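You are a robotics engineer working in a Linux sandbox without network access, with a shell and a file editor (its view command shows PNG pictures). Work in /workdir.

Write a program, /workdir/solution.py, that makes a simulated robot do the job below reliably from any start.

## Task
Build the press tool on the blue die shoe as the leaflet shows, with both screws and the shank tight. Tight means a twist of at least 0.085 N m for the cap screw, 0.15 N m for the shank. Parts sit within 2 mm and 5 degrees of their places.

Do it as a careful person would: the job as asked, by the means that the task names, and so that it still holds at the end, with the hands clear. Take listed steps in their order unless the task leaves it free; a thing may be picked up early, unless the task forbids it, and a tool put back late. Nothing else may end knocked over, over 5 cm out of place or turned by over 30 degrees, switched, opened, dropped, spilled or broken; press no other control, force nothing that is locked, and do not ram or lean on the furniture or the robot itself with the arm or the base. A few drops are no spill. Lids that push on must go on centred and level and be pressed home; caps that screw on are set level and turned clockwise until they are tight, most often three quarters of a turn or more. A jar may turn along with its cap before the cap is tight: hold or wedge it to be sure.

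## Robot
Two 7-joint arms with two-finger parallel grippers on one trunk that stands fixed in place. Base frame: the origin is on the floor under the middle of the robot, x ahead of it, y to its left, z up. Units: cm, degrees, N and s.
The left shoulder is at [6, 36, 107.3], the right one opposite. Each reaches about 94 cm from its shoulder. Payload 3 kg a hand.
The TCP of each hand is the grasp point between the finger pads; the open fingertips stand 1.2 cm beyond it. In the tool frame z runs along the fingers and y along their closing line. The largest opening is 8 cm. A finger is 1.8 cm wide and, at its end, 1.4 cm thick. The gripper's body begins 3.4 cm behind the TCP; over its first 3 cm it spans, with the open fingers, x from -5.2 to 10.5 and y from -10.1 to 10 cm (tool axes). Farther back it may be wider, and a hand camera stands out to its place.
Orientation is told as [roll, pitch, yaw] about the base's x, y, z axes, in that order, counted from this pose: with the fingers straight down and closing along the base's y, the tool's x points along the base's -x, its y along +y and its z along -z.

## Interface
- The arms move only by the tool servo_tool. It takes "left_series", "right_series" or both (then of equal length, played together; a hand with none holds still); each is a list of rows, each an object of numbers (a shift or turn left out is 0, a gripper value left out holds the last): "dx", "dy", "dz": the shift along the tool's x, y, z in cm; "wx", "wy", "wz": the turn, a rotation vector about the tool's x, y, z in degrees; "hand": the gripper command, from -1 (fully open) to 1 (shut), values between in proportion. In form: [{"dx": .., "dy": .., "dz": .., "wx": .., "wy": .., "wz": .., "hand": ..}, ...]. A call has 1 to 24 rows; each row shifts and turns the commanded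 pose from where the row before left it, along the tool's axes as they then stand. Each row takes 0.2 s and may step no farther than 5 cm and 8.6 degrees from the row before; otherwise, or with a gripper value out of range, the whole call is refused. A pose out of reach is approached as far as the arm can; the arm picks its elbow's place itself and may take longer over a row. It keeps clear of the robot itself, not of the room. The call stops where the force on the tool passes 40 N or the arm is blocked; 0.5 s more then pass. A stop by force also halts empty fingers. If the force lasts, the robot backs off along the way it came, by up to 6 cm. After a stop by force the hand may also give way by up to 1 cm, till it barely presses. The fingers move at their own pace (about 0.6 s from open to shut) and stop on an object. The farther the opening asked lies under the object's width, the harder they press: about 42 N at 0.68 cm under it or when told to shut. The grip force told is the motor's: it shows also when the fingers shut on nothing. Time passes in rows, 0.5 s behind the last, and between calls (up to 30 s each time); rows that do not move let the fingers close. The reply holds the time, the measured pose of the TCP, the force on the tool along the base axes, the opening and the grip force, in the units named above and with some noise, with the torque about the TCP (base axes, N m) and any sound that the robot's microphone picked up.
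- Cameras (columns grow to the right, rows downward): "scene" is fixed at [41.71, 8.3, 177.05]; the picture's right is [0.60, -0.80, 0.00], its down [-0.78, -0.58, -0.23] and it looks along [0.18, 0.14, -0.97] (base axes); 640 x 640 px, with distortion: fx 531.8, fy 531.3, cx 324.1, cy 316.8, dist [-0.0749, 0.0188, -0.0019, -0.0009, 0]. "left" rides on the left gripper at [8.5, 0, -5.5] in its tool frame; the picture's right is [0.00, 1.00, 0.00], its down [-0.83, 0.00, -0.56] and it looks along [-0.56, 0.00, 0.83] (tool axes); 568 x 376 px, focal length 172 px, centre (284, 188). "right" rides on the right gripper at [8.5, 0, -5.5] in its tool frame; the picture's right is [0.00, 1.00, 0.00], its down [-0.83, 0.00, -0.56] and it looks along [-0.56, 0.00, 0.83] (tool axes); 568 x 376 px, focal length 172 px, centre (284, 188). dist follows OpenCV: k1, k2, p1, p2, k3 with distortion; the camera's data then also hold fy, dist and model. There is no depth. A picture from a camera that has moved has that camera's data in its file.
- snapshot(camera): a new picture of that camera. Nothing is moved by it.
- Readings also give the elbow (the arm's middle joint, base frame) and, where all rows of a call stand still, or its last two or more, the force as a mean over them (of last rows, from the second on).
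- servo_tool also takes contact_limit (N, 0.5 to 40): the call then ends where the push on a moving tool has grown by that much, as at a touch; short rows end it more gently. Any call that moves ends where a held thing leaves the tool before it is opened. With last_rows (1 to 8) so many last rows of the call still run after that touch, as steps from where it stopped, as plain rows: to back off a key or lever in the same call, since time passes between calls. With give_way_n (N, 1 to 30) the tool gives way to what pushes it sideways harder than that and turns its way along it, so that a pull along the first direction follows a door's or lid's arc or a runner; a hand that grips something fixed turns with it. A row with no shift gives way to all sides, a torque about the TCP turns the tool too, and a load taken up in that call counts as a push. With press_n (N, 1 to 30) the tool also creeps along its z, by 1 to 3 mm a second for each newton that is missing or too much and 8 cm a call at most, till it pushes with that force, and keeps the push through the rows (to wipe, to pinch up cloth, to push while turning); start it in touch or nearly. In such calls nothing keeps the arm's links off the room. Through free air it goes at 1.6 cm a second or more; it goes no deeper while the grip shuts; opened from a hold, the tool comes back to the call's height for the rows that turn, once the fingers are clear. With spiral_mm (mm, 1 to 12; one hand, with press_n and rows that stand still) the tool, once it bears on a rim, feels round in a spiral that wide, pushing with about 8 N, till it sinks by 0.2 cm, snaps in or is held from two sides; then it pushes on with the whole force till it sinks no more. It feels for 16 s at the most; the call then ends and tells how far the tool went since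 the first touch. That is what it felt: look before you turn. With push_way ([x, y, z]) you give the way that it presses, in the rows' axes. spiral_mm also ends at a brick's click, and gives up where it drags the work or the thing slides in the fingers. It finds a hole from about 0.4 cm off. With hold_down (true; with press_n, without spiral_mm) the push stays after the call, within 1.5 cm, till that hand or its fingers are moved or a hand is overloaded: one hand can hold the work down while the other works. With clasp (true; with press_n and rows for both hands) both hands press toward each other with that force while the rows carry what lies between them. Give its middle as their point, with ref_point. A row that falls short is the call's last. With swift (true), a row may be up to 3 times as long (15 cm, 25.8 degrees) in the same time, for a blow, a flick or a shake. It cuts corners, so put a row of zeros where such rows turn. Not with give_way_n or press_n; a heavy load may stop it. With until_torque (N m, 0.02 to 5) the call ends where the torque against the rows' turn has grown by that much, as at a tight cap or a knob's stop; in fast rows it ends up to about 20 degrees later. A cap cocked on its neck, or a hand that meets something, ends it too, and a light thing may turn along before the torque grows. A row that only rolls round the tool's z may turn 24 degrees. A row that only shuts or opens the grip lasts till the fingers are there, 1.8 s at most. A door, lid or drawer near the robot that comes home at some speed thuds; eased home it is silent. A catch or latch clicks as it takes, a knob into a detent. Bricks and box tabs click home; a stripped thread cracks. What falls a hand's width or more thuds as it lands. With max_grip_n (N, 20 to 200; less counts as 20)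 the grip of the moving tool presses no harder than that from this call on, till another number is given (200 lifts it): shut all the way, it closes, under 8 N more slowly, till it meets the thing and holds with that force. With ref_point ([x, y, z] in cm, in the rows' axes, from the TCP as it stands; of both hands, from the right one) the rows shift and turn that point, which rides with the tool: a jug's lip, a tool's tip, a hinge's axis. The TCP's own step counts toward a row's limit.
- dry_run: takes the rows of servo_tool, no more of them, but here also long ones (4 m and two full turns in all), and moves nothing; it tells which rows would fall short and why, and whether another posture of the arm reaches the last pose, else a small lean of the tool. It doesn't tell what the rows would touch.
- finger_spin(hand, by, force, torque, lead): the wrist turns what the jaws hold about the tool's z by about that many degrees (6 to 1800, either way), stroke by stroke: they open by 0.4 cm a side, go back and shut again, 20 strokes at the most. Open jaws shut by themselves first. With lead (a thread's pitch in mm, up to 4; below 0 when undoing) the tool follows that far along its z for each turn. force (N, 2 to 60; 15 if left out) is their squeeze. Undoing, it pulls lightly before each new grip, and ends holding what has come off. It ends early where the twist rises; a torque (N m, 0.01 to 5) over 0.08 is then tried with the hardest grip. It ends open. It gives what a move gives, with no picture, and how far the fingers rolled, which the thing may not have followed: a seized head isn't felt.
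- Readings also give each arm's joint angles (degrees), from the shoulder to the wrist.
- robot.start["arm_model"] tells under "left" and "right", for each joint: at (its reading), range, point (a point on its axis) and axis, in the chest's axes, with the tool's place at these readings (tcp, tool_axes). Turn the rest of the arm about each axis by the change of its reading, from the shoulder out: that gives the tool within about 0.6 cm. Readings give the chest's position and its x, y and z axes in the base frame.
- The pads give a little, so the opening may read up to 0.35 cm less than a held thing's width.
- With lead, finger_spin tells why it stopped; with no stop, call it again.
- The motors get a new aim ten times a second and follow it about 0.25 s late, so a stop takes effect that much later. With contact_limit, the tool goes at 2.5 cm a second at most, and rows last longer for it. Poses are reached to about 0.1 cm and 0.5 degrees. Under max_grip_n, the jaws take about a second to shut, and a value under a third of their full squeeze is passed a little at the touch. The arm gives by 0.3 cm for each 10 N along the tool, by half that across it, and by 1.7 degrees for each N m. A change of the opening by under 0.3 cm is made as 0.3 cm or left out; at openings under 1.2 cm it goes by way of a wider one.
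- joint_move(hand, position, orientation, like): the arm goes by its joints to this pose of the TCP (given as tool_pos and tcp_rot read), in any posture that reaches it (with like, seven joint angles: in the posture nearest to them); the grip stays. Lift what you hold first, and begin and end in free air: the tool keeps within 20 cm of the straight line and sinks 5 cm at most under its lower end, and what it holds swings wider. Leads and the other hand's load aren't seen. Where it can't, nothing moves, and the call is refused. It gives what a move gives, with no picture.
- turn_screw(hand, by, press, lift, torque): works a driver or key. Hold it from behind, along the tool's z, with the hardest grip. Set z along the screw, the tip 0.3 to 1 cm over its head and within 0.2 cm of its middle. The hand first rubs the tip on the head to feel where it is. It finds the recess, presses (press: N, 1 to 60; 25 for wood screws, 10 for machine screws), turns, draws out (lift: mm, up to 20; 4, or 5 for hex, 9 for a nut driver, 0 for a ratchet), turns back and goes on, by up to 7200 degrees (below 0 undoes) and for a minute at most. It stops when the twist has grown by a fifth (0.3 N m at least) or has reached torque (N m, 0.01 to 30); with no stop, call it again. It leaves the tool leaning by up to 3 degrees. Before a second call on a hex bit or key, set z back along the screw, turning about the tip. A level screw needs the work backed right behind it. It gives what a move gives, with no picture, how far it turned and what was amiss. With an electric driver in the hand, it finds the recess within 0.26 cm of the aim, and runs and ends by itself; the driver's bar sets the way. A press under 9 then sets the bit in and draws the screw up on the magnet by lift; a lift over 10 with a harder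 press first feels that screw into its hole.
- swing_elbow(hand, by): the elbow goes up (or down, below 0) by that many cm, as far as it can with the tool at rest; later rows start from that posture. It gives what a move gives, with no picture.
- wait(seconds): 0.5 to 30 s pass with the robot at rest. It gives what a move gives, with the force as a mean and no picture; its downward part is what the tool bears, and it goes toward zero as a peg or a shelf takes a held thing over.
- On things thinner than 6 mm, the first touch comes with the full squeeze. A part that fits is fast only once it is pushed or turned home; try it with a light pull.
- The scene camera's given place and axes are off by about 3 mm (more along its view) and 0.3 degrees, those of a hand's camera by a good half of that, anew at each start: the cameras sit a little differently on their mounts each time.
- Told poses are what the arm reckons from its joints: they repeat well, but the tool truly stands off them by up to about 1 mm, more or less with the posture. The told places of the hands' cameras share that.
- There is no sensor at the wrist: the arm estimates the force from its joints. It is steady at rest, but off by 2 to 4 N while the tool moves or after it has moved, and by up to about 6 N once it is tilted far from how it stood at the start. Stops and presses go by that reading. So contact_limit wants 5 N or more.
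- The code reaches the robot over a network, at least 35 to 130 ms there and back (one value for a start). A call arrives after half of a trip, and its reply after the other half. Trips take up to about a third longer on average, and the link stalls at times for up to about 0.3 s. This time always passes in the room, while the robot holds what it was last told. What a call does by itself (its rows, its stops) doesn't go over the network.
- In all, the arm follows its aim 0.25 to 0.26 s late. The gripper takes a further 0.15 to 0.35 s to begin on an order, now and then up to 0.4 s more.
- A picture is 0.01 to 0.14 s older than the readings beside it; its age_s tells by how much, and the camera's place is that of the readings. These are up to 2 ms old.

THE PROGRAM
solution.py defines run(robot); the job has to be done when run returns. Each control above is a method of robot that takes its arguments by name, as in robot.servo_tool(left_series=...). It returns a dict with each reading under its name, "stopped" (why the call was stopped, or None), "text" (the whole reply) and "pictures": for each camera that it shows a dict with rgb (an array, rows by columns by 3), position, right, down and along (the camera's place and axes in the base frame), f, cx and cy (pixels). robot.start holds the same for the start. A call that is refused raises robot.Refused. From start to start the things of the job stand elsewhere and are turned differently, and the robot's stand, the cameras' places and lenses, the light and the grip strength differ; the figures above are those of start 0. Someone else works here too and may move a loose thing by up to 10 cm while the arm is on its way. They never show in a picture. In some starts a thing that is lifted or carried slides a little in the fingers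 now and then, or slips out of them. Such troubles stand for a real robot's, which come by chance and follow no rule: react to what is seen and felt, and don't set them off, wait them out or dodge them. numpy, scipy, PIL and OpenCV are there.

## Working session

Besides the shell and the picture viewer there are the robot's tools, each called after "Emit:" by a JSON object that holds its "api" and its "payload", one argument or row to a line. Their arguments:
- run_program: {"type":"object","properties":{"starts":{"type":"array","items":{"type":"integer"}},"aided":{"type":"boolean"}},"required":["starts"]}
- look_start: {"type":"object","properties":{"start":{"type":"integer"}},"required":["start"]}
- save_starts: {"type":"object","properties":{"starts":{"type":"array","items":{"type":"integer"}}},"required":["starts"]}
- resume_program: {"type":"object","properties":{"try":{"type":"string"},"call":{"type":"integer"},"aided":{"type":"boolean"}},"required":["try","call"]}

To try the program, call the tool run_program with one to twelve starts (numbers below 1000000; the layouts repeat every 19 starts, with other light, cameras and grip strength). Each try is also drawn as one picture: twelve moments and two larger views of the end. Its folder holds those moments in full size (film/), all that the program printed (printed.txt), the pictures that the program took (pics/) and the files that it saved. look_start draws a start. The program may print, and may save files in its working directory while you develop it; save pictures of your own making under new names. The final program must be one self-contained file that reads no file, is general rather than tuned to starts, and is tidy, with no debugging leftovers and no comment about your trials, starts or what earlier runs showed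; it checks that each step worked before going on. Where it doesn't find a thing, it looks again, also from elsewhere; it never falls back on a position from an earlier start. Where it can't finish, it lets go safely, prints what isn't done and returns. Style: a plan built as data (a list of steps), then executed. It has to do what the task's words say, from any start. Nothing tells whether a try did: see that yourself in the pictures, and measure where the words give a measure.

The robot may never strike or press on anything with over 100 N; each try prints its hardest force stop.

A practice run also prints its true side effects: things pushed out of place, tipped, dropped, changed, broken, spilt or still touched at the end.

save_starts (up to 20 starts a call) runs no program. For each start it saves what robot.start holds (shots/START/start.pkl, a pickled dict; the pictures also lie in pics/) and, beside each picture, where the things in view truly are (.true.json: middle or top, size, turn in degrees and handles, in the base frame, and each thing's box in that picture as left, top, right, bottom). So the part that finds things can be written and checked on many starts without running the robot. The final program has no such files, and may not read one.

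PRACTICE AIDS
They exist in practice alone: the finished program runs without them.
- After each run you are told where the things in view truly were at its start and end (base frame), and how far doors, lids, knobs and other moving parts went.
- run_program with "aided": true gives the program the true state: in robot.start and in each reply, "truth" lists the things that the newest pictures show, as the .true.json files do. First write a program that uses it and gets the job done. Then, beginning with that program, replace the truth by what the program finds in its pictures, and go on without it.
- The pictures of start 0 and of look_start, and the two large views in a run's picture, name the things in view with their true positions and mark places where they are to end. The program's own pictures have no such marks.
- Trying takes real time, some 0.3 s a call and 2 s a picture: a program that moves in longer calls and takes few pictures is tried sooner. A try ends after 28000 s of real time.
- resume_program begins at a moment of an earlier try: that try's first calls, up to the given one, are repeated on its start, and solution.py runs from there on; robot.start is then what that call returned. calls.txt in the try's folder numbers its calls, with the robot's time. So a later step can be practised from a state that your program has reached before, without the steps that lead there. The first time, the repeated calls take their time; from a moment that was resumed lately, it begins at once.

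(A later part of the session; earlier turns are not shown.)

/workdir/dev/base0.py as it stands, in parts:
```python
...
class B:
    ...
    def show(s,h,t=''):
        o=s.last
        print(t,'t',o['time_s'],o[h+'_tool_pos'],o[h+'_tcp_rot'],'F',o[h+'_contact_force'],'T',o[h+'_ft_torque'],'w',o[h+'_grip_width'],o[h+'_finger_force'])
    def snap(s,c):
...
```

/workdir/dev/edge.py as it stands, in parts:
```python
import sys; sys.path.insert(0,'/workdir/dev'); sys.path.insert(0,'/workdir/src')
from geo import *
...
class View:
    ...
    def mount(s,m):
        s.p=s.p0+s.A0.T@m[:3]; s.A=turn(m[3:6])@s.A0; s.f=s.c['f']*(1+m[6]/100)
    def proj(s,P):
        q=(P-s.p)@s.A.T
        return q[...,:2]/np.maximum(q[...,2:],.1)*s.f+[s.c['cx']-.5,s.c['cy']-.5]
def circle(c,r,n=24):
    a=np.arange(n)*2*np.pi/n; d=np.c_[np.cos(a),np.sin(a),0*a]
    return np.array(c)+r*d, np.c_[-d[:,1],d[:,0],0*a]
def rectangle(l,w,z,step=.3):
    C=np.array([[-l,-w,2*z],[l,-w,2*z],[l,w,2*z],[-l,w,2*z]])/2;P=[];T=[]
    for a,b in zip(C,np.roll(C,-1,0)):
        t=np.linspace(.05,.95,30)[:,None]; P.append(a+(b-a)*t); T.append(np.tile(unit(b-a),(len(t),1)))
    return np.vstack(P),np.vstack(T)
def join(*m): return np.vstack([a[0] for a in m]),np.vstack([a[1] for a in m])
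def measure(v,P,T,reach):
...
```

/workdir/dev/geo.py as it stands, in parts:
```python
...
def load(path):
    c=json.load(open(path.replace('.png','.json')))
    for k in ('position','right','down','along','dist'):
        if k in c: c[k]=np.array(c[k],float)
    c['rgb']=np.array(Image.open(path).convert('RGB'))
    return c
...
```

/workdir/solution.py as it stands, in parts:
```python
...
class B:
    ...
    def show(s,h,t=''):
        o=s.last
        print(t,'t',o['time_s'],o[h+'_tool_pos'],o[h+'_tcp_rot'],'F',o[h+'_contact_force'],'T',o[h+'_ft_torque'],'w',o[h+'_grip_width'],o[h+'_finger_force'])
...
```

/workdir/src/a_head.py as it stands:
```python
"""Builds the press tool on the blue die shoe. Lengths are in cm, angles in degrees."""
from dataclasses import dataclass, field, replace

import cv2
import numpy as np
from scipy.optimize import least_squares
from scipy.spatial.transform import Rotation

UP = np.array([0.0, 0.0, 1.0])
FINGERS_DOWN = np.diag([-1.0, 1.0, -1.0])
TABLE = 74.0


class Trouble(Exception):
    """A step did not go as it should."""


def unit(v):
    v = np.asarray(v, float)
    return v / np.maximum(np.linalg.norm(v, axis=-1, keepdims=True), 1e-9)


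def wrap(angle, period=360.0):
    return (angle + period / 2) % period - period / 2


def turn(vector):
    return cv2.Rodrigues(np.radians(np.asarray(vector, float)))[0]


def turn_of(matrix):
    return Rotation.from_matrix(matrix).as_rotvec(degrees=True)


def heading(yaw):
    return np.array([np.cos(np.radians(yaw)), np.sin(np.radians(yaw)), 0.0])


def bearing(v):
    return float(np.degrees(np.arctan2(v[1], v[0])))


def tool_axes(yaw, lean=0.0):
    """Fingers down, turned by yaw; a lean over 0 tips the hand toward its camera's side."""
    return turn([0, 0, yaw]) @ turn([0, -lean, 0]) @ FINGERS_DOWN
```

View /tmp/m.png

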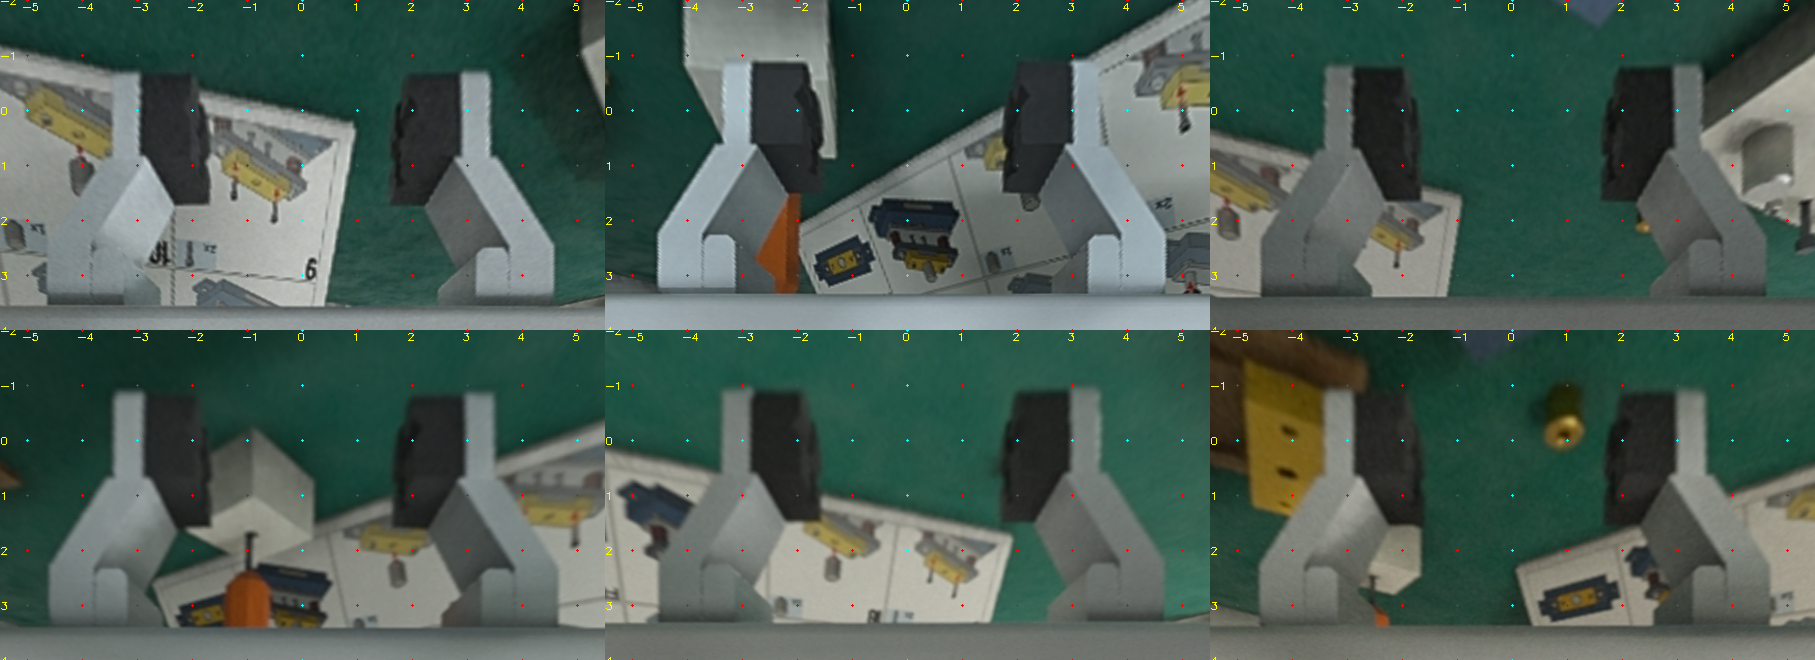

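```bash
cd /workdir; cat > /tmp/t.py <<'E'
import sys,glob; sys.path.insert(0,'/workdir/dev')
from edge import *
import edge
from base0 import rpy
np.set_printoptions(precision=3,suppress=True,linewidth=170)
src=open('/workdir/dev/edge.py').read().replace('<231','<370'); ns={}; exec(src,ns); measure2=ns['measure']
out=pickle.load(open('/tmp/cal.pkl','rb'))
# segments (y beyond pad face, z) on plane x=.88
SEG=np.array([[.88,.7,.88,-.45],[1.42,.7,1.42,-.45],[.98,.9,1.32,.9],[1.6,-.9,2.45,-2.1],[2.6,-2.5,2.6,-3.1],[-.2,-1.45,.1,-1.45]])
def fingers(w,o):
    P=[];T=[];I=[]
    for i,s in enumerate(SEG):
        a=np.array([.88,s[0],s[1]]);b=np.array([.88,s[2],s[3]]);t=unit(b-a);n=np.array([0,-t[2],t[1]])
        k=[10,10,4,10,6,3][i]
        p=a+(b-a)*np.linspace(0,1,k)[:,None]+n*o[i]+[0,w/2,0]
        for sg in(1,-1): P.append(p*[1,sg,1]);T.append(np.tile(t*[1,sg,1],(k,1)));I+=[i]*k
    return np.vstack(P),np.vstack(T),np.array(I)
P0,T0=join(rectangle(17,8,0),*[circle([s*p,0,0],r,12) for p,r in((6.2,.7),(1.5,1.01)) for s in(1,-1)])
off=np.zeros(6)
for it,wf in enumerate((0,1,1)):
  O=[]
  for o in out:
    h=o['h'];E=o['E'];V=[View(l[2]) for l in E]
    W=[]
    for l in E:
        c=dict(l[2]); c.update(position=o['g'],right=o['A0'][0],down=o['A0'][1],along=o['A0'][2]); W.append(View(c))
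    ws=[l[3][h+'_grip_width'] for l in E]
    def model(x):
        R=turn([0,0,x[10]]); return P0@R.T+x[7:10],T0@R.T
    x0=np.r_[np.zeros(7),np.round(o['x'][7:9]),76.4,-90,off]; sd=np.r_[[.2]*3,[.2]*3,.001,9,9,.01,9,[1 if it<1 else 1e-4]*6]
    x=x0.copy(); 
    if abs(o['x'][4])<1: x[:6]=o['x'][:6]
    for reach in (4,2,1.5):
        M=[];F=[]
        for v in V: v.mount(x[:7]); M.append(measure(v,*model(x),reach))
        for v,w in zip(W,ws): v.mount(x[:7]); F.append(measure2(v,*fingers(w,x[11:])[:2],reach))
        def res(x):
            P=model(x)[0];r=[]
            for v,(q,n,w) in zip(V,M): v.mount(x[:7]); r.append(((v.proj(P)-q)*n).sum(1)*w*(it<2))
            for v,wd,(q,n,w) in zip(W,ws,F): v.mount(x[:7]); r.append(((v.proj(fingers(wd,x[11:])[0])-q)*n).sum(1)*w)
            return np.r_[np.concatenate(r),.3*(x-x0)/sd]
        x=least_squares(res,x,loss='soft_l1',f_scale=.2,max_nfev=8).x
    O.append(x[11:])
    print(it,o['d'][-2:],h[0],x[:6],x[7:11]-x0[7:11],x[11:] if it==0 else '',np.round(W[0].proj(np.array([[0,0,1],[0,0,6.]])),1).ravel() if it else '')
  off=np.median(O,0); print('off',off,np.std(O,0))
E
python3 /tmp/t.py
```

```text
0 t1 l [-0.069 -0.021 -0.076 -0.056 -0.176  0.138] [-0.041 -0.009  0.132  0.136] [ 0.027 -0.006 -0.165 -0.002  0.01  -0.019] 
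0 t1 r [ 0.05  -0.044  0.104 -0.069 -0.292  0.006] [-0.046  0.103  0.035  0.045] [ 0.037 -0.003  0.002  0.09   0.015 -0.048] 
0 13 l [-0.179  0.064 -0.366 -0.141  0.022  0.049] [ 0.039 -0.002  0.072  0.008] [ 0.026 -0.004 -0.061  0.059  0.005 -0.166] 
0 13 r [-0.29   0.124 -0.123 -0.138 -0.134  0.002] [-0.005  0.032  0.213 -0.192] [ 0.029  0.012 -0.064  0.052  0.021 -0.156] 
0 14 l [-0.025  0.044  0.331 -0.05  -0.26  -0.1  ] [ 0.135 -0.082  0.031  0.023] [0.016 0.001 0.088 0.132 0.002 0.023] 
0 14 r [-0.124  0.201  0.312 -0.251  0.099 -0.024] [-0.005  0.061 -0.003  0.037] [ 0.022  0.004  0.056  0.116  0.016 -0.032] 
0 17 l [-0.135  0.102  0.109 -0.032 -0.213 -0.093] [-0.035 -0.046 -0.001 -0.08 ] [ 0.057  0.01   0.072  0.136  0.037 -0.025] 
0 17 r [ 0.05   0.201  0.128 -0.193 -0.123 -0.161] [-0.056 -0.084  0.031 -0.021] [ 0.068  0.023  0.022  0.107  0.047 -0.18 ] 
0 t2 l [ 0.142  0.198  0.132 -0.179  0.241  0.16 ] [-0.1    0.012  0.013  0.03 ] [ 0.054  0.024 -0.001  0.101  0.053 -0.113] 
0 t2 r [-0.044 -0.046 -0.114 -0.056 -0.005  0.105] [ 0.054  0.015 -0.013  0.066] [ 0.007  0.     0.06   0.112  0.    -0.027] 
0 t8 l [0.032 0.19  0.406 0.031 0.098 0.099] [-0.032  0.003 -0.021  0.055] [ 0.05  -0.001 -0.018  0.084  0.034 -0.094] 
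0 t8 r [-0.047  0.072 -0.321  0.061  0.122 -0.005] [0.027 0.084 0.009 0.031] [ 0.031  0.     0.03   0.101  0.018 -0.101] 
off [ 0.03   0.     0.012  0.101  0.017 -0.071] [0.018 0.01  0.069 0.037 0.017 0.063]
1 t1 l [-0.074 -0.119  0.039 -0.013 -0.201  0.142] [-0.037 -0.005 -0.01   0.115]  [283.8 245.9 283.6 195.1]
1 t1 r [ 0.056 -0.048  0.104 -0.058 -0.272 -0.015] [-0.046  0.105  0.034  0.016]  [280.7 246.  281.3 195. ]
1 13 l [-0.179  0.013 -0.31  -0.11   0.019  0.044] [ 0.041 -0.001  0.006 -0.001]  [286.2 242.1 285.5 193.7]
1 13 r [-0.288  0.084 -0.058 -0.157 -0.124 -0.   ] [-0.001  0.03   0.14  -0.196]  [287.1 243.3 286.  193.7]
1 14 l [-0.023  0.072  0.263  0.011 -0.248 -0.111] [ 0.129 -0.083  0.102  0.002]  [282.8 243.7 282.7 192.7]
1 14 r [-0.126  0.218  0.28  -0.237  0.088 -0.017] [-0.006  0.063  0.031  0.05 ]  [285.3 242.8 284.9 192.2]
1 17 l [-0.133  0.152  0.092 -0.118 -0.204 -0.082] [-0.035 -0.05   0.033 -0.08 ]  [284.6 242.3 284.1 192.5]
1 17 r [ 0.044  0.23   0.171 -0.324 -0.148 -0.15 ] [-0.05  -0.083  0.004 -0.02 ]  [282.4 243.2 282.5 193. ]
1 t2 l [ 0.144  0.216  0.187 -0.31   0.246  0.153] [-0.098  0.012 -0.033  0.032]  [281.8 242.7 282.6 192.6]
1 t2 r [-0.042 -0.04  -0.157  0.008 -0.005  0.096] [0.049 0.016 0.024 0.073]  [284.2 244.1 284.  194.4]
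1 t8 l [ 0.022  0.183  0.439 -0.01   0.062  0.125] [-0.032  0.002 -0.053  0.098]  [283.2 242.9 283.4 191.5]
1 t8 r [-0.043  0.069 -0.312  0.053  0.136 -0.023] [0.029 0.085 0.    0.005]  [284.1 241.  284.1 192.7]
off [ 0.03   0.     0.012  0.101  0.017 -0.071] [0. 0. 0. 0. 0. 0.]
2 t1 l [ 0.006 -0.111  0.047 -0.104  0.128 -0.04 ] [0. 0. 0. 0.]  [283.6 246.1 283.7 195.3]
2 t1 r [ 0.087 -0.053  0.105 -0.024  0.01   0.09 ] [0. 0. 0. 0.]  [280.9 246.  281.7 194.9]
2 13 l [-0.177  0.003 -0.303 -0.045  0.026  0.034] [0. 0. 0. 0.]  [286.2 242.1 285.5 193.6]
2 13 r [-0.293  0.065 -0.04  -0.03  -0.112  0.062] [0. 0. 0. 0.]  [287.2 243.2 286.1 193.6]
2 14 l [ 0.     0.09   0.239 -0.112 -0.104 -0.108] [0. 0. 0. 0.]  [282.8 243.7 282.8 192.9]
2 14 r [-0.146  0.231  0.27  -0.332  0.001  0.026] [0. 0. 0. 0.]  [285.3 242.9 284.9 192.3]
2 17 l [-0.123  0.128  0.109  0.058 -0.135 -0.084] [0. 0. 0. 0.]  [284.6 242.2 284.2 192.3]
2 17 r [ 0.049  0.17   0.214  0.117 -0.157 -0.201] [0. 0. 0. 0.]  [282.3 243.  282.5 192.5]
2 t2 l [ 0.149  0.188  0.212 -0.106  0.247  0.111] [ 0.  0.  0. -0.]  [281.7 242.6 282.5 192.3]
2 t2 r [-0.06  -0.033 -0.175 -0.043 -0.126  0.085] [0. 0. 0. 0.]  [284.1 244.1 283.9 194.5]
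2 t8 l [ 0.024  0.189  0.443 -0.047  0.022  0.057] [0. 0. 0. 0.]  [283.2 242.9 283.3 191.5]
2 t8 r [-0.05   0.055 -0.305  0.15   0.147  0.052] [0. 0. 0. 0.]  [284.2 241.  284.2 192.5]
off [ 0.03   0.     0.012  0.101  0.017 -0.071] [0. 0. 0. 0. 0. 0.]
```

```bash
cd /workdir; cat > src/b_parts.py <<'E'

# ------------------------------------------------------------------------------------- the parts

@dataclass(frozen=True)
class Kind:
    """A shape with its origin in the middle of its foot: a box, or a stack of cylinders."""
    name: str
    colour: str
    height: float
    box: tuple = ()      # length, width
    drums: tuple = ()    # (from z, to z, radius) each
    rings: tuple = ()    # (x, radius) of each circle that shows on the top face
    grip: float = 0.0    # height of the TCP over the foot when it is carried

    @property
    def width(self):
        return self.box[1] if self.box else 2 * self.drums[-1][2]


def pairs(*rings):
    return tuple((side * x, radius) for x, radius in rings for side in (-1, 1))


PILLAR_X, PUNCH_X, SCREW_X = 6.2, 1.5, 3.7
SHOE = Kind("die shoe", "blue", 2.4, box=(17, 8), rings=pairs((PILLAR_X, 0.7), (PUNCH_X, 1.01)))
BLOCK = Kind("tool block", "white", 2.6, box=(19, 9))
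STAND = Kind("driver stand", "white", 4.0, box=(6, 6))
DRIVER = Kind("hex driver", "orange", 13.3, drums=((0, 7, 0.3), (7, 13.3, 1.5)))
PILLAR = Kind("guide pillar", "grey", 9.0, drums=((0, 9, 0.7),), rings=((0, 0.55),), grip=7.4)
BUSH = Kind("die bush", "brass", 2.2, drums=((0, 2.2, 1.0),), rings=((0, 0.36),), grip=2.5)
SPRING = Kind("die spring", "red", 3.0, drums=((0, 3, 1.13),), rings=((0, 0.8),), grip=2.5)
PUNCH = Kind("punch", "grey", 5.5, drums=((0, 4.7, 0.3), (4.7, 5.5, 0.6)), grip=5.8)
SCREW = Kind("cap screw", "grey", 3.1, drums=((0, 2.5, 0.3), (2.5, 3.1, 0.5)), rings=((0, 0.28),), grip=3.3)
SHANK = Kind("shank", "grey", 3.9, drums=((0, 0.9, 0.5), (0.9, 3.9, 1.25)), rings=((0, 1.1),), grip=3.2)
STRIPPER = Kind("stripper plate", "grey", 0.8, box=(15.2, 4), grip=0.8,
                rings=pairs((PILLAR_X, 0.78), (PUNCH_X, 0.38)))
PUNCH_PLATE = Kind("punch plate", "grey", 1.2, box=(15.2, 4), grip=0.9,
                   rings=pairs((PILLAR_X, 0.78), (PUNCH_X, 0.38), (SCREW_X, 0.34)))
BRIDGE = Kind("clamp bridge", "yellow", 1.8, box=(9.6, 3.6), grip=1.7,
              rings=pairs((SCREW_X, 0.36)) + ((0, 0.53),))
BLOCK_PLACES = [(PILLAR, (-7.5, 2.4, 0.8)), (PILLAR, (-7.5, -2.4, 0.8)),
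                (PUNCH, (-3, 2.4, 0.6)), (PUNCH, (-3, -2.4, 0.6)),
                (SCREW, (1, 2.4, 1.2)), (SCREW, (1, -2.4, 1.2)), (SHANK, (6, 0, 1.7))]


@dataclass(eq=False)
class Pose:
    pos: np.ndarray
    axes: np.ndarray = field(default_factory=lambda: np.eye(3))

    def __matmul__(self, other):
        return Pose(self.out(other.pos), self.axes @ other.axes)

    def inverse(self):
        return Pose(-self.pos @ self.axes, self.axes.T)

    def out(self, points):
        return np.asarray(points, float) @ self.axes.T + self.pos

    def into(self, points):
        return (np.asarray(points, float) - self.pos) @ self.axes

    def shifted(self, by):
        return Pose(self.pos + by, self.axes)

    @property
    def yaw(self):
        return bearing(self.axes[:, 0])

    @property
    def tilt(self):
        return float(np.degrees(np.arccos(np.clip(self.axes[2, 2], -1, 1))))


def upright(x, y, z, yaw=0.0):
    return Pose(np.array([x, y, z], float), turn([0, 0, yaw]))


@dataclass(eq=False)
class Thing:
    kind: Kind
    pose: Pose
    built: bool = False


def arc(centre, radius, count, start=0.0, span=2 * np.pi):
    angle = start + span * (np.arange(count) + 0.5) / count
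    cos, sin = np.cos(angle), np.sin(angle)
    return np.asarray(centre) + radius * np.c_[cos, sin, 0 * cos], np.c_[-sin, cos, 0 * cos]


def line(a, b, count):
    a, b = np.asarray(a, float), np.asarray(b, float)
    return a + (b - a) * (np.arange(count)[:, None] + 0.5) / count, np.tile(unit(b - a), (count, 1))


def joined(pieces):
    return np.vstack([piece[0] for piece in pieces]), np.vstack([piece[1] for piece in pieces])


def outline(kind, eye):
    """Points and tangents of the edges that show from eye, all in the part's frame."""
    top = kind.height
    pieces = [arc((x, 0, top), radius, 12) for x, radius in kind.rings if eye[2] > top]
    if kind.box:
        corners = np.array([[-1, -1], [1, -1], [1, 1], [-1, 1]]) * kind.box / 2
        for a, b in zip(corners, np.roll(corners, -1, 0)):
            pieces.append(line((*a, top), (*b, top), int(10 + np.linalg.norm(b - a))))
        return joined(pieces)
    toward, far = np.arctan2(eye[1], eye[0]), max(np.hypot(*eye[:2]), 1e-6)
    for low, high, radius in kind.drums:
        half = np.arccos(min(radius / far, 1.0))
        if half > 0:
            for angle in (toward - half, toward + half):
                x, y = radius * np.cos(angle), radius * np.sin(angle)
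                pieces.append(line((x, y, low + 0.1), (x, y, high - 0.1), int(3 + 2.5 * (high - low))))
            pieces.append(arc((0, 0, low + 0.08), radius, 8, toward - half, 2 * half))
        if high == top:
            pieces.append(arc((0, 0, top - 0.08), radius, 14, toward + half, 2 * (np.pi - half)))
    points, tangents = joined(pieces)
    low, _, radius = kind.drums[-1]
    if eye[2] > low > 0:
        under_head = points + (eye - points) * ((low - points[:, 2:]) / np.maximum(eye[2] - points[:, 2:], 1e-3))
        shows = (points[:, 2] >= low) | (np.hypot(*under_head[:, :2].T) > radius + 0.1)
        points, tangents = points[shows], tangents[shows]
    return points, tangents


def skin(kind):
    """Points all over a part's top and sides, for keeping clear of it."""
    if kind.box:
        axes = [np.linspace(-size / 2, size / 2, int(size) + 2) for size in kind.box]
        return np.stack(np.meshgrid(*axes, [0, kind.height]), -1).reshape(-1, 3)
    return np.vstack([arc((0, 0, z), radius, 10)[0] for low, high, radius in kind.drums
                      for z in np.linspace(low, high, int(high - low) + 2)])

E
cat > src/c_vision.py <<'E'

# ---------------------------------------------------------------------------------------- seeing

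# Edges on the camera's side of a finger, as (y beyond the pad's face, z) pairs in the tool frame.
FINGER_FACE_X = 0.88
FINGER_EDGES = [((0.91, 0.7), (0.91, -0.45), 10), ((1.42, 0.7), (1.42, -0.45), 10),
                ((0.98, 0.91), (1.32, 0.91), 4), ((1.68, -0.84), (2.53, -2.04), 10),
                ((2.62, -2.5), (2.62, -3.1), 6), ((-0.2, -1.52), (0.1, -1.52), 3)]


def finger_boxes(opening):
    """The fingers as (lowest corner, highest corner) in the tool frame."""
    half = opening / 2
    boxes = [((-0.9, half, -0.7), (0.9, half + 1.45, 1.2)), ((-1.0, half + 0.8, -1.6), (1.0, half + 2.2, -0.7)),
             ((-1.1, half + 1.1, -3.5), (1.1, half + 2.65, -1.6))]
    return boxes + [((a[0], -b[1], a[2]), (b[0], -a[1], b[2])) for a, b in boxes]


def finger_outline(opening):
    return joined([line(*[(FINGER_FACE_X, side * (opening / 2 + y), z) for y, z in (a, b)], count)
                   for a, b, count in FINGER_EDGES for side in (-1, 1)])


def sample(image, pixels, how=cv2.INTER_LINEAR):
    flat = np.clip(pixels, -99, 9999).astype(np.float32).reshape(-1, pixels.shape[-2], 2)
    return cv2.remap(image, flat, None, how).reshape(pixels.shape[:-1] + image.shape[2:])


class View:
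    """A picture with its camera. A hand's picture also knows the tool's pose and opening."""

    def __init__(self, picture, camera_in_tool=None, mount=np.zeros(6), opening=0.0):
        self.rgb = np.asarray(picture["rgb"])[..., :3].astype(np.float32)
        u, _, v = np.linalg.svd(np.array([picture[k] for k in ("right", "down", "along")], float).T)
        self.told = Pose(np.array(picture["position"], float), u @ v)
        self.focal = np.array([picture["f"], picture.get("fy", picture["f"])], float)
        self.centre = np.array([picture["cx"], picture["cy"]], float) - 0.5
        self.dist = np.array(picture.get("dist", np.zeros(5)), float)
        self.hsv = cv2.cvtColor(cv2.GaussianBlur(self.rgb, (0, 0), 0.7) / 255, cv2.COLOR_RGB2HSV)
        self.free = np.zeros(self.rgb.shape[:2], np.uint8)
        self.free[3:-3, 3:-3] = 1
        self.opening = opening
        self.remount(mount)
        self.tool = camera_in_tool and self.told @ camera_in_tool.inverse()
        if self.tool:
            for low, high in finger_boxes(opening) + [((-2, -30, -9), (2, 30, -3.7))]:
                self.cover(self.tool.out(np.stack(np.meshgrid(*zip(low, high)), -1).reshape(-1, 3)))

    def remount(self, mount):
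        self.camera = self.told @ Pose(mount[:3], turn(mount[3:]))

    def cover(self, points):
        """Leaves what lies behind the hull of these points out of all measuring."""
        hull = cv2.convexHull(np.round(self.project(points)).astype(np.int32))
        cv2.fillConvexPoly(self.free, hull, 0)
        cv2.polylines(self.free, [hull], True, 0, 3)

    def project(self, points):
        q = self.camera.into(points)
        xy = q[..., :2] / np.maximum(q[..., 2:], 0.3)
        if self.dist.any():
            k1, k2, p1, p2, k3 = self.dist
            x, y = xy[..., 0], xy[..., 1]
            r = np.minimum(x * x + y * y, 2.0)
            gain = 1 + k1 * r + k2 * r ** 2 + k3 * r ** 3
            xy = np.stack([x * gain + 2 * p1 * x * y + p2 * (r + 2 * x * x),
                           y * gain + 2 * p2 * x * y + p1 * (r + 2 * y * y)], -1)
        return xy * self.focal + self.centre

    def at_height(self, pixels, z):
        flat = ((np.asarray(pixels, float) - self.centre) / self.focal).reshape(-1, 1, 2)
        flat = cv2.undistortPoints(flat, np.eye(3), self.dist).reshape(-1, 2)
        rays = np.c_[flat, np.ones(len(flat))] @ self.camera.axes.T
        return self.camera.pos + rays * (z - self.camera.pos[2]) / np.minimum(rays[:, 2:], -1e-3)

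    def scale(self, point):
        """Pixels to the cm at a point."""
        return self.focal[0] / max(self.camera.into(point)[2], 1.0)

    def shows(self, points):
        return sample(self.free, self.project(points), cv2.INTER_NEAREST) > 0

    def mask(self, colour):
        hue, sat, value = np.moveaxis(self.hsv, -1, 0)
        green = (hue > 105) & (hue < 185) & (sat > 0.22)
        light = np.median(value[green]) if green.any() else 0.3
        grey = ~green & (sat < 0.28) & ~((hue > 195) & (hue < 235) & (sat > 0.22))
        rules = {"green": lambda: green,
                 "grey": lambda: grey,
                 "white": lambda: grey & (value > 1.4 * light),
                 "blue": lambda: (hue > 190) & (hue < 240) & (sat > 0.16),
                 "yellow": lambda: (hue > 39) & (hue < 62) & (sat > 0.5),
                 "brass": lambda: (hue > 35) & (hue < 85) & (sat > 0.38),
                 "orange": lambda: (hue > 13) & (hue < 30) & (sat > 0.68),
                 "red": lambda: ((hue < 16) | (hue > 340)) & (sat > 0.38)}
        return (rules[colour]() & (self.free > 0)).astype(np.float32)

    def share(self, colour, points):
        """The share of these points that has the colour, of those that show."""
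        seen = points[self.shows(points)]
        return float(sample(self.mask(colour), self.project(seen)).mean()) if len(seen) else 0.0

    def normals(self, points, tangents):
        pixels = self.project(points)
        along = unit(self.project(points + 0.01 * tangents) - pixels)
        return pixels, along, along[:, ::-1] * [-1, 1]

    def edges(self, points, tangents, reach, masked=True):
        """For each model point the nearest strong edge across it: pixel, normal and weight."""
        pixels, along, across = self.normals(points, tangents)
        steps = np.arange(-reach - 1.5, reach + 1.51, 0.5)
        grid = pixels[:, None] + steps[None, :, None] * across[:, None]
        profile = sum(sample(self.rgb, grid + k * along[:, None], cv2.INTER_CUBIC) for k in (-1, 0, 1)) / 3
        slope = np.linalg.norm(profile[:, 3:] - profile[:, :-3], axis=2)
        steps = (steps[3:] + steps[:-3]) / 2
        peaks = (slope[:, 1:-1] >= slope[:, 2:]) & (slope[:, 1:-1] >= slope[:, :-2])
        best = 1 + np.argmax((slope * np.exp(-0.5 * (steps / reach) ** 2))[:, 1:-1] * peaks, 1)
        a, b, c = (slope[np.arange(len(best)), best + k] for k in (-1, 0, 1))
        good = (b >= a) & (b >= c) & (b > 6) & (self.shows(points) | (not masked))
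        offset = good * (steps[best] + 0.25 * (a - c) / np.minimum(a - 2 * b + c, -1e-3))
        return pixels + offset[:, None] * across, across, good * np.minimum(b / 25, 1)


def seen_outline(view, kind, pose):
    """The part's edges in the base frame, without those sunk into what it stands in."""
    points, tangents = outline(kind, pose.into(view.camera.pos))
    return pose.out(points), tangents @ pose.axes.T


def edge_score(view, points, tangents, shifts):
    """How well an outline lies on the picture's edges, for each of the shifts."""
    smooth = cv2.GaussianBlur(view.rgb, (0, 0), 0.8)
    pixels = view.project(points[None] + shifts[:, None])
    across = view.normals(points, tangents)[2].astype(np.float32)
    slope = sum(sample(cv2.Sobel(smooth, -1, 1 - k, k, scale=1 / 8), pixels) * across[None, :, k, None]
                for k in (0, 1))
    strength = np.linalg.norm(slope, axis=2)
    shows = sample(view.free, pixels, cv2.INTER_NEAREST)
    return np.where(shows, strength / (strength + 7), 0.25).mean(1)


def search(view, kind, pose, spread, yaws=(0,), floor=0.0):
    """The level shift and turn that lay the part's outline best on the picture's edges."""
    steps = np.linspace(-spread, spread, 2 * int(np.clip(spread * view.scale(pose.pos) / 1.2, 2, 16)) + 1)
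    shifts = np.stack(np.meshgrid(steps, steps, [0.0]), -1).reshape(-1, 3)
    found = []
    for yaw in yaws:
        trial = Pose(pose.pos, turn([0, 0, yaw]) @ pose.axes)
        points, tangents = seen_outline(view, kind, trial)
        above = points[:, 2] > floor
        score = edge_score(view, points[above], tangents[above], shifts)
        found.append((score.max(), trial.shifted(shifts[score.argmax()])))
    return max(found, key=lambda entry: entry[0])[1]


def refine(views, kind, pose, slack, start=None, floor=0.0, frame=None):
    """Fits a part's pose to the edges in the views; gives it with the share of edges that agree.

    slack tells how far it may be from pose: three shifts and three turns, along and about the
    axes of frame. Edges under the height floor are left out.
    """
    frame = frame or Pose(pose.out([0, 0, kind.height]))
    slack = np.asarray(slack, float)
    free = slack > 0
    inside = frame.inverse() @ pose

    def posed(x):
        change = np.zeros(6)
        change[free] = x
        return frame @ Pose(change[:3], turn(change[3:])) @ inside

    def misses(x):
        trial = posed(x)
        return np.concatenate([((view.project(trial.out(points)) - pixels) * across).sum(1)
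                               for view, points, pixels, across, _ in found])

    first = frame.inverse() @ (start or pose) @ inside.inverse()
    x = np.r_[first.pos, turn_of(first.axes)][free]
    for reach in (3.0, 2.0, 1.5):
        found = []
        for view in views:
            points, tangents = seen_outline(view, kind, posed(x))
            keep = view.shows(points) & (points[:, 2] > floor)
            if keep.sum() >= 6:
                found.append((view, posed(x).into(points[keep]), *view.edges(points[keep], tangents[keep], reach)))
        if not found:
            return pose, 0.0
        weight = np.concatenate([entry[-1] for entry in found])
        for _ in range(4):
            miss = misses(x)
            slopes = np.stack([(misses(x + step) - miss) / 1e-3 for step in 1e-3 * np.eye(len(x))], 1)
            trust = slopes.T * (weight / (1 + (miss / (reach / 4)) ** 2))
            prior = 1 / slack[free] ** 2
            x = x - np.linalg.solve(trust @ slopes + np.diag(prior), trust @ miss + prior * x)
    return posed(x), float(np.mean((np.abs(misses(x)) < 1.0) & (weight > 0.3)))


class Chart:
    """A grid over the bench, on which pictures are laid as if seen from straight above."""

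    def __init__(self, low=(36, -62), high=(112, 72), cell=0.33):
        self.cell = cell
        self.xy = np.stack(np.meshgrid(*[np.arange(a, b, cell) for a, b in zip(low, high)]), -1)

    def points(self, z):
        return np.dstack([self.xy, np.full(self.xy.shape[:2], z)])

    def paint(self, views, colour, z):
        """For each cell, in how many views it has the colour and in how many it shows."""
        pixels = [view.project(self.points(z)) for view in views]
        return (sum(sample(view.mask(colour), at) for view, at in zip(views, pixels)),
                sum(sample(view.free.astype(np.float32), at) for view, at in zip(views, pixels)))

    def matches(self, image, pattern, size, yaws, apart, most):
        """The best places and turns for pattern(x, y), a function that gives weights."""
        steps = np.arange(-int(size / self.cell), int(size / self.cell) + 1) * self.cell
        x, y = np.meshgrid(steps, steps)
        scores = np.array([cv2.filter2D(image, -1, pattern(x * c + y * s, y * c - x * s).astype(np.float32),
                                        borderType=cv2.BORDER_CONSTANT) for c, s, _ in map(heading, yaws)])
        best = scores.max(0)
        for _ in range(most):
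            cell = np.unravel_index(best.argmax(), best.shape)
            yield float(best[cell]), upright(*self.xy[cell], TABLE, yaws[scores[:, cell[0], cell[1]].argmax()])
            best[np.linalg.norm(self.xy - self.xy[cell], axis=-1) < apart] = -1


def find_boxes(views, kind, foot, chart, most=3):
    """Poses of level box-shaped parts of this kind with their foot at that height, best first."""
    def pattern(x, y):
        beyond = np.maximum(np.abs(x) - kind.box[0] / 2, np.abs(y) - kind.box[1] / 2)
        inner, rim = beyond < 0, (beyond > 0.3) & (beyond < 2)
        return inner / inner.sum() - rim / rim.sum()

    coloured, shown = chart.paint(views, kind.colour, foot + kind.height)
    found = []
    for match, pose in chart.matches(coloured / np.maximum(shown, 1), pattern, kind.box[0] / 2 + 4,
                                     np.arange(-180, 0, 5), kind.box[1], most):
        if match > 0.4:
            pose = pose.shifted((foot - TABLE) * UP)
            body = pose.out(skin(kind))
            view = max(views, key=lambda v: v.shows(body).mean() ** 3 / np.linalg.norm(v.camera.pos - pose.pos))
            pose = search(view, kind, pose, 1.3, np.arange(-6, 7, 1.5))
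            pose, support = refine([view], kind, pose, (1, 1, 0.1, 0, 0, 5))
            if support > 0.5:
                found.append((match + support, pose))
    return [pose for _, pose in sorted(found, key=lambda entry: -entry[0])]


def find_blobs(view, kind):
    """Where patches of a small part's colour and size would put its foot on the bench."""
    low, high, radius = kind.drums[-1]
    mask = cv2.morphologyEx(view.mask(kind.colour).astype(np.uint8), cv2.MORPH_CLOSE, np.ones((3, 3)))
    _, _, stats, middles = cv2.connectedComponentsWithStats(mask)
    spots = []
    for area, middle in zip(stats[1:, cv2.CC_STAT_AREA], middles[1:]):
        spot = view.at_height(middle, TABLE + (low + high) / 2)[0]
        ray = view.camera.into(spot)
        size = area * unit(ray)[2] / view.scale(spot) ** 2 / (2 * radius * (high - low))
        if area > 8 and 0.25 < size < 1.9 and 36 < spot[0] < 104 and abs(spot[1]) < 66:
            spots.append(np.r_[spot[:2], TABLE])
    return spots


LEAFLET_WIDTH, LEAFLET_SLOPE = 42.0, np.array([0.0, 14.0, 26.6])


def find_leaflets(views, chart):
    """The middle of the lower edge of each leaflet; its y points to where the leaflet leans."""
    def pattern(x, y):
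        sheet = (np.abs(x) < LEAFLET_WIDTH / 2) & (y > 0) & (y < 2)
        rim = (np.abs(x) < LEAFLET_WIDTH / 2 + 4) & (y > -2) & (y < 2) & ~sheet
        return rim / rim.sum() - sheet / sheet.sum()

    green, shown = chart.paint(views, "green", TABLE)
    found = []
    for match, pose in chart.matches(np.minimum(green, 1), pattern, 26, np.arange(-135, -44, 2), 25, 4):
        beside = pose.out([(side * (LEAFLET_WIDTH / 2 + 3), y, 0) for side in (-1, 1) for y in (1, 2, 3)])
        if match > 0.7 and max(view.share("green", beside) for view in views) > 0.6:
            found.append(pose)
    return found


def leaflet_skin(pose):
    return pose.out([LEAFLET_SLOPE * up + [x, 0, 0] for up in np.linspace(0, 1, 16)
                     for x in np.linspace(-LEAFLET_WIDTH / 2, LEAFLET_WIDTH / 2, 22)])

E
cat > dev/build.sh <<'E'
#!/bin/bash
# build.sh [extra dev files...]
cd /workdir; cat src/[a-z]_*.py > dev/sol.py; cat dev/sol.py "$@" > solution.py; python3 -m py_compile solution.py
E
chmod +x dev/build.sh; dev/build.sh
cat > /tmp/t.py <<'E'
import sys,glob,time; sys.path.insert(0,'/workdir/dev')
from geo import *
from sol import *
np.set_printoptions(precision=1,suppress=True,linewidth=170)
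ims=[]
for d in sorted(glob.glob('runs/005_*')):
  L=pickle.load(open(d+'/log.pkl','rb')); s=pickle.load(open('shots/%s/start.pkl'%d.split('start')[1],'rb'))
  cit={h:Pose(np.array(s[h+'_tool_pos']),Rotation.from_euler('xyz',s[h+'_tcp_rot'],degrees=True).as_matrix()@FINGERS_DOWN).inverse()@View(s['pictures'][h]).told for h in('left','right')}
  V=[View(l[2],cit.get(l[1]),opening=8) for l in L if l[0]=='survey']
  H=[v for v in V if v.tool]
  t=time.time();ch=Chart();print(d)
  f=lambda ps:[np.r_[p.pos[:2],p.yaw] for p in ps]
  print('  ',*[(k.name[:7],*map(str,f(find_boxes(H,k,z,ch)))) for k,z in((SHOE,74),(BLOCK,74),(STRIPPER,75.4),(BRIDGE,75.4))])
  print('   leaf',*f(find_leaflets(V,ch)),time.time()-t)
  if len(ims)<6:
    for v in V[:5]:
      im=v.rgb.astype(np.uint8).copy(); im[v.free==0]//=2
      for k,c in((BUSH,(255,255,0)),(SPRING,(255,0,255)),(DRIVER,(0,255,255))):
        for p in find_blobs(v,k): cv2.circle(im,tuple(v.project(p).astype(int).tolist()),9,c,1)
      if v is V[1] or v is V[3] or v is V[4]: ims.append(im[:335])
sheet(ims,3)
E
python3 /tmp/t.py
```

```text
runs/005_start1
   ('die sho', '[ 61.   -3.  -90.1]') ('tool bl', '[  62.    22.2 -104.4]', '[109.3  40.7 -90. ]') ('strippe', '[ 48.7 -33.5 -83.8]', '[ 56.  -32.8 -83.9]') ('clamp b', '[ 63.1 -32.  -83.9]')
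   leaf [ 80.5 -12.2 -77. ] 1.5869088172912598
runs/005_start13
   ('die sho', '[ 76.1  -2.8 -90.2]') ('tool bl', '[ 80.1  24.2 -89. ]') ('strippe', '[  65.9  -30.4 -104.7]', '[  73.   -32.3 -104.8]') ('clamp b', '[  79.9  -34.1 -104.6]')
   leaf [ 99.7 -13.8 -87. ] [111.9  33.7 -91. ] 1.406869888305664
runs/005_start14
   ('die sho', '[ 76.    6.7 -90. ]') ('tool bl', '[ 74.4  32.3 -99. ]') ('strippe', '[ 66.6 -21.1 -60.7]', '[ 72.9 -17.5 -60.7]') ('clamp b', '[ 79.2 -14.1 -61. ]')
   leaf [100.3   8.6 -81. ] [111.9 -35.9 -89. ] 1.4973604679107666
runs/005_start17
   ('die sho', '[ 55.8   7.  -90.1]', '[ 55.8  15.  -90.9]') ('tool bl', '[  56.6   33.9 -100.3]') ('strippe', '[  53.   -15.4 -101.7]', '[  45.8  -14.  -101.8]') ('clamp b', '[  59.9  -16.9 -101.8]')
   leaf [ 80.9   6.3 -95. ] 1.4031658172607422
runs/005_start2
   ('die sho', '[ 71.1 -13.  -90. ]') ('tool bl', '[ 72.1  13.3 -83.9]') ('strippe', '[ 59.3 -36.6 -84. ]', '[ 66.5 -36.  -83.9]') ('clamp b', '[ 73.6 -35.2 -83.9]')
   leaf [ 91.4 -11.2 -95. ] 1.1291110515594482
runs/005_start8
   ('die sho', '[ 61.1   2.1 -89.9]') ('tool bl', '[  49.4   14.6 -108.6]') ('strippe', '[  51.9  -26.2 -101.2]', '[  59.1  -27.7 -101.1]') ('clamp b', '[  66.1  -29.  -101.3]')
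   leaf [ 85.2  -6.2 -97. ] 1.0261507034301758
```

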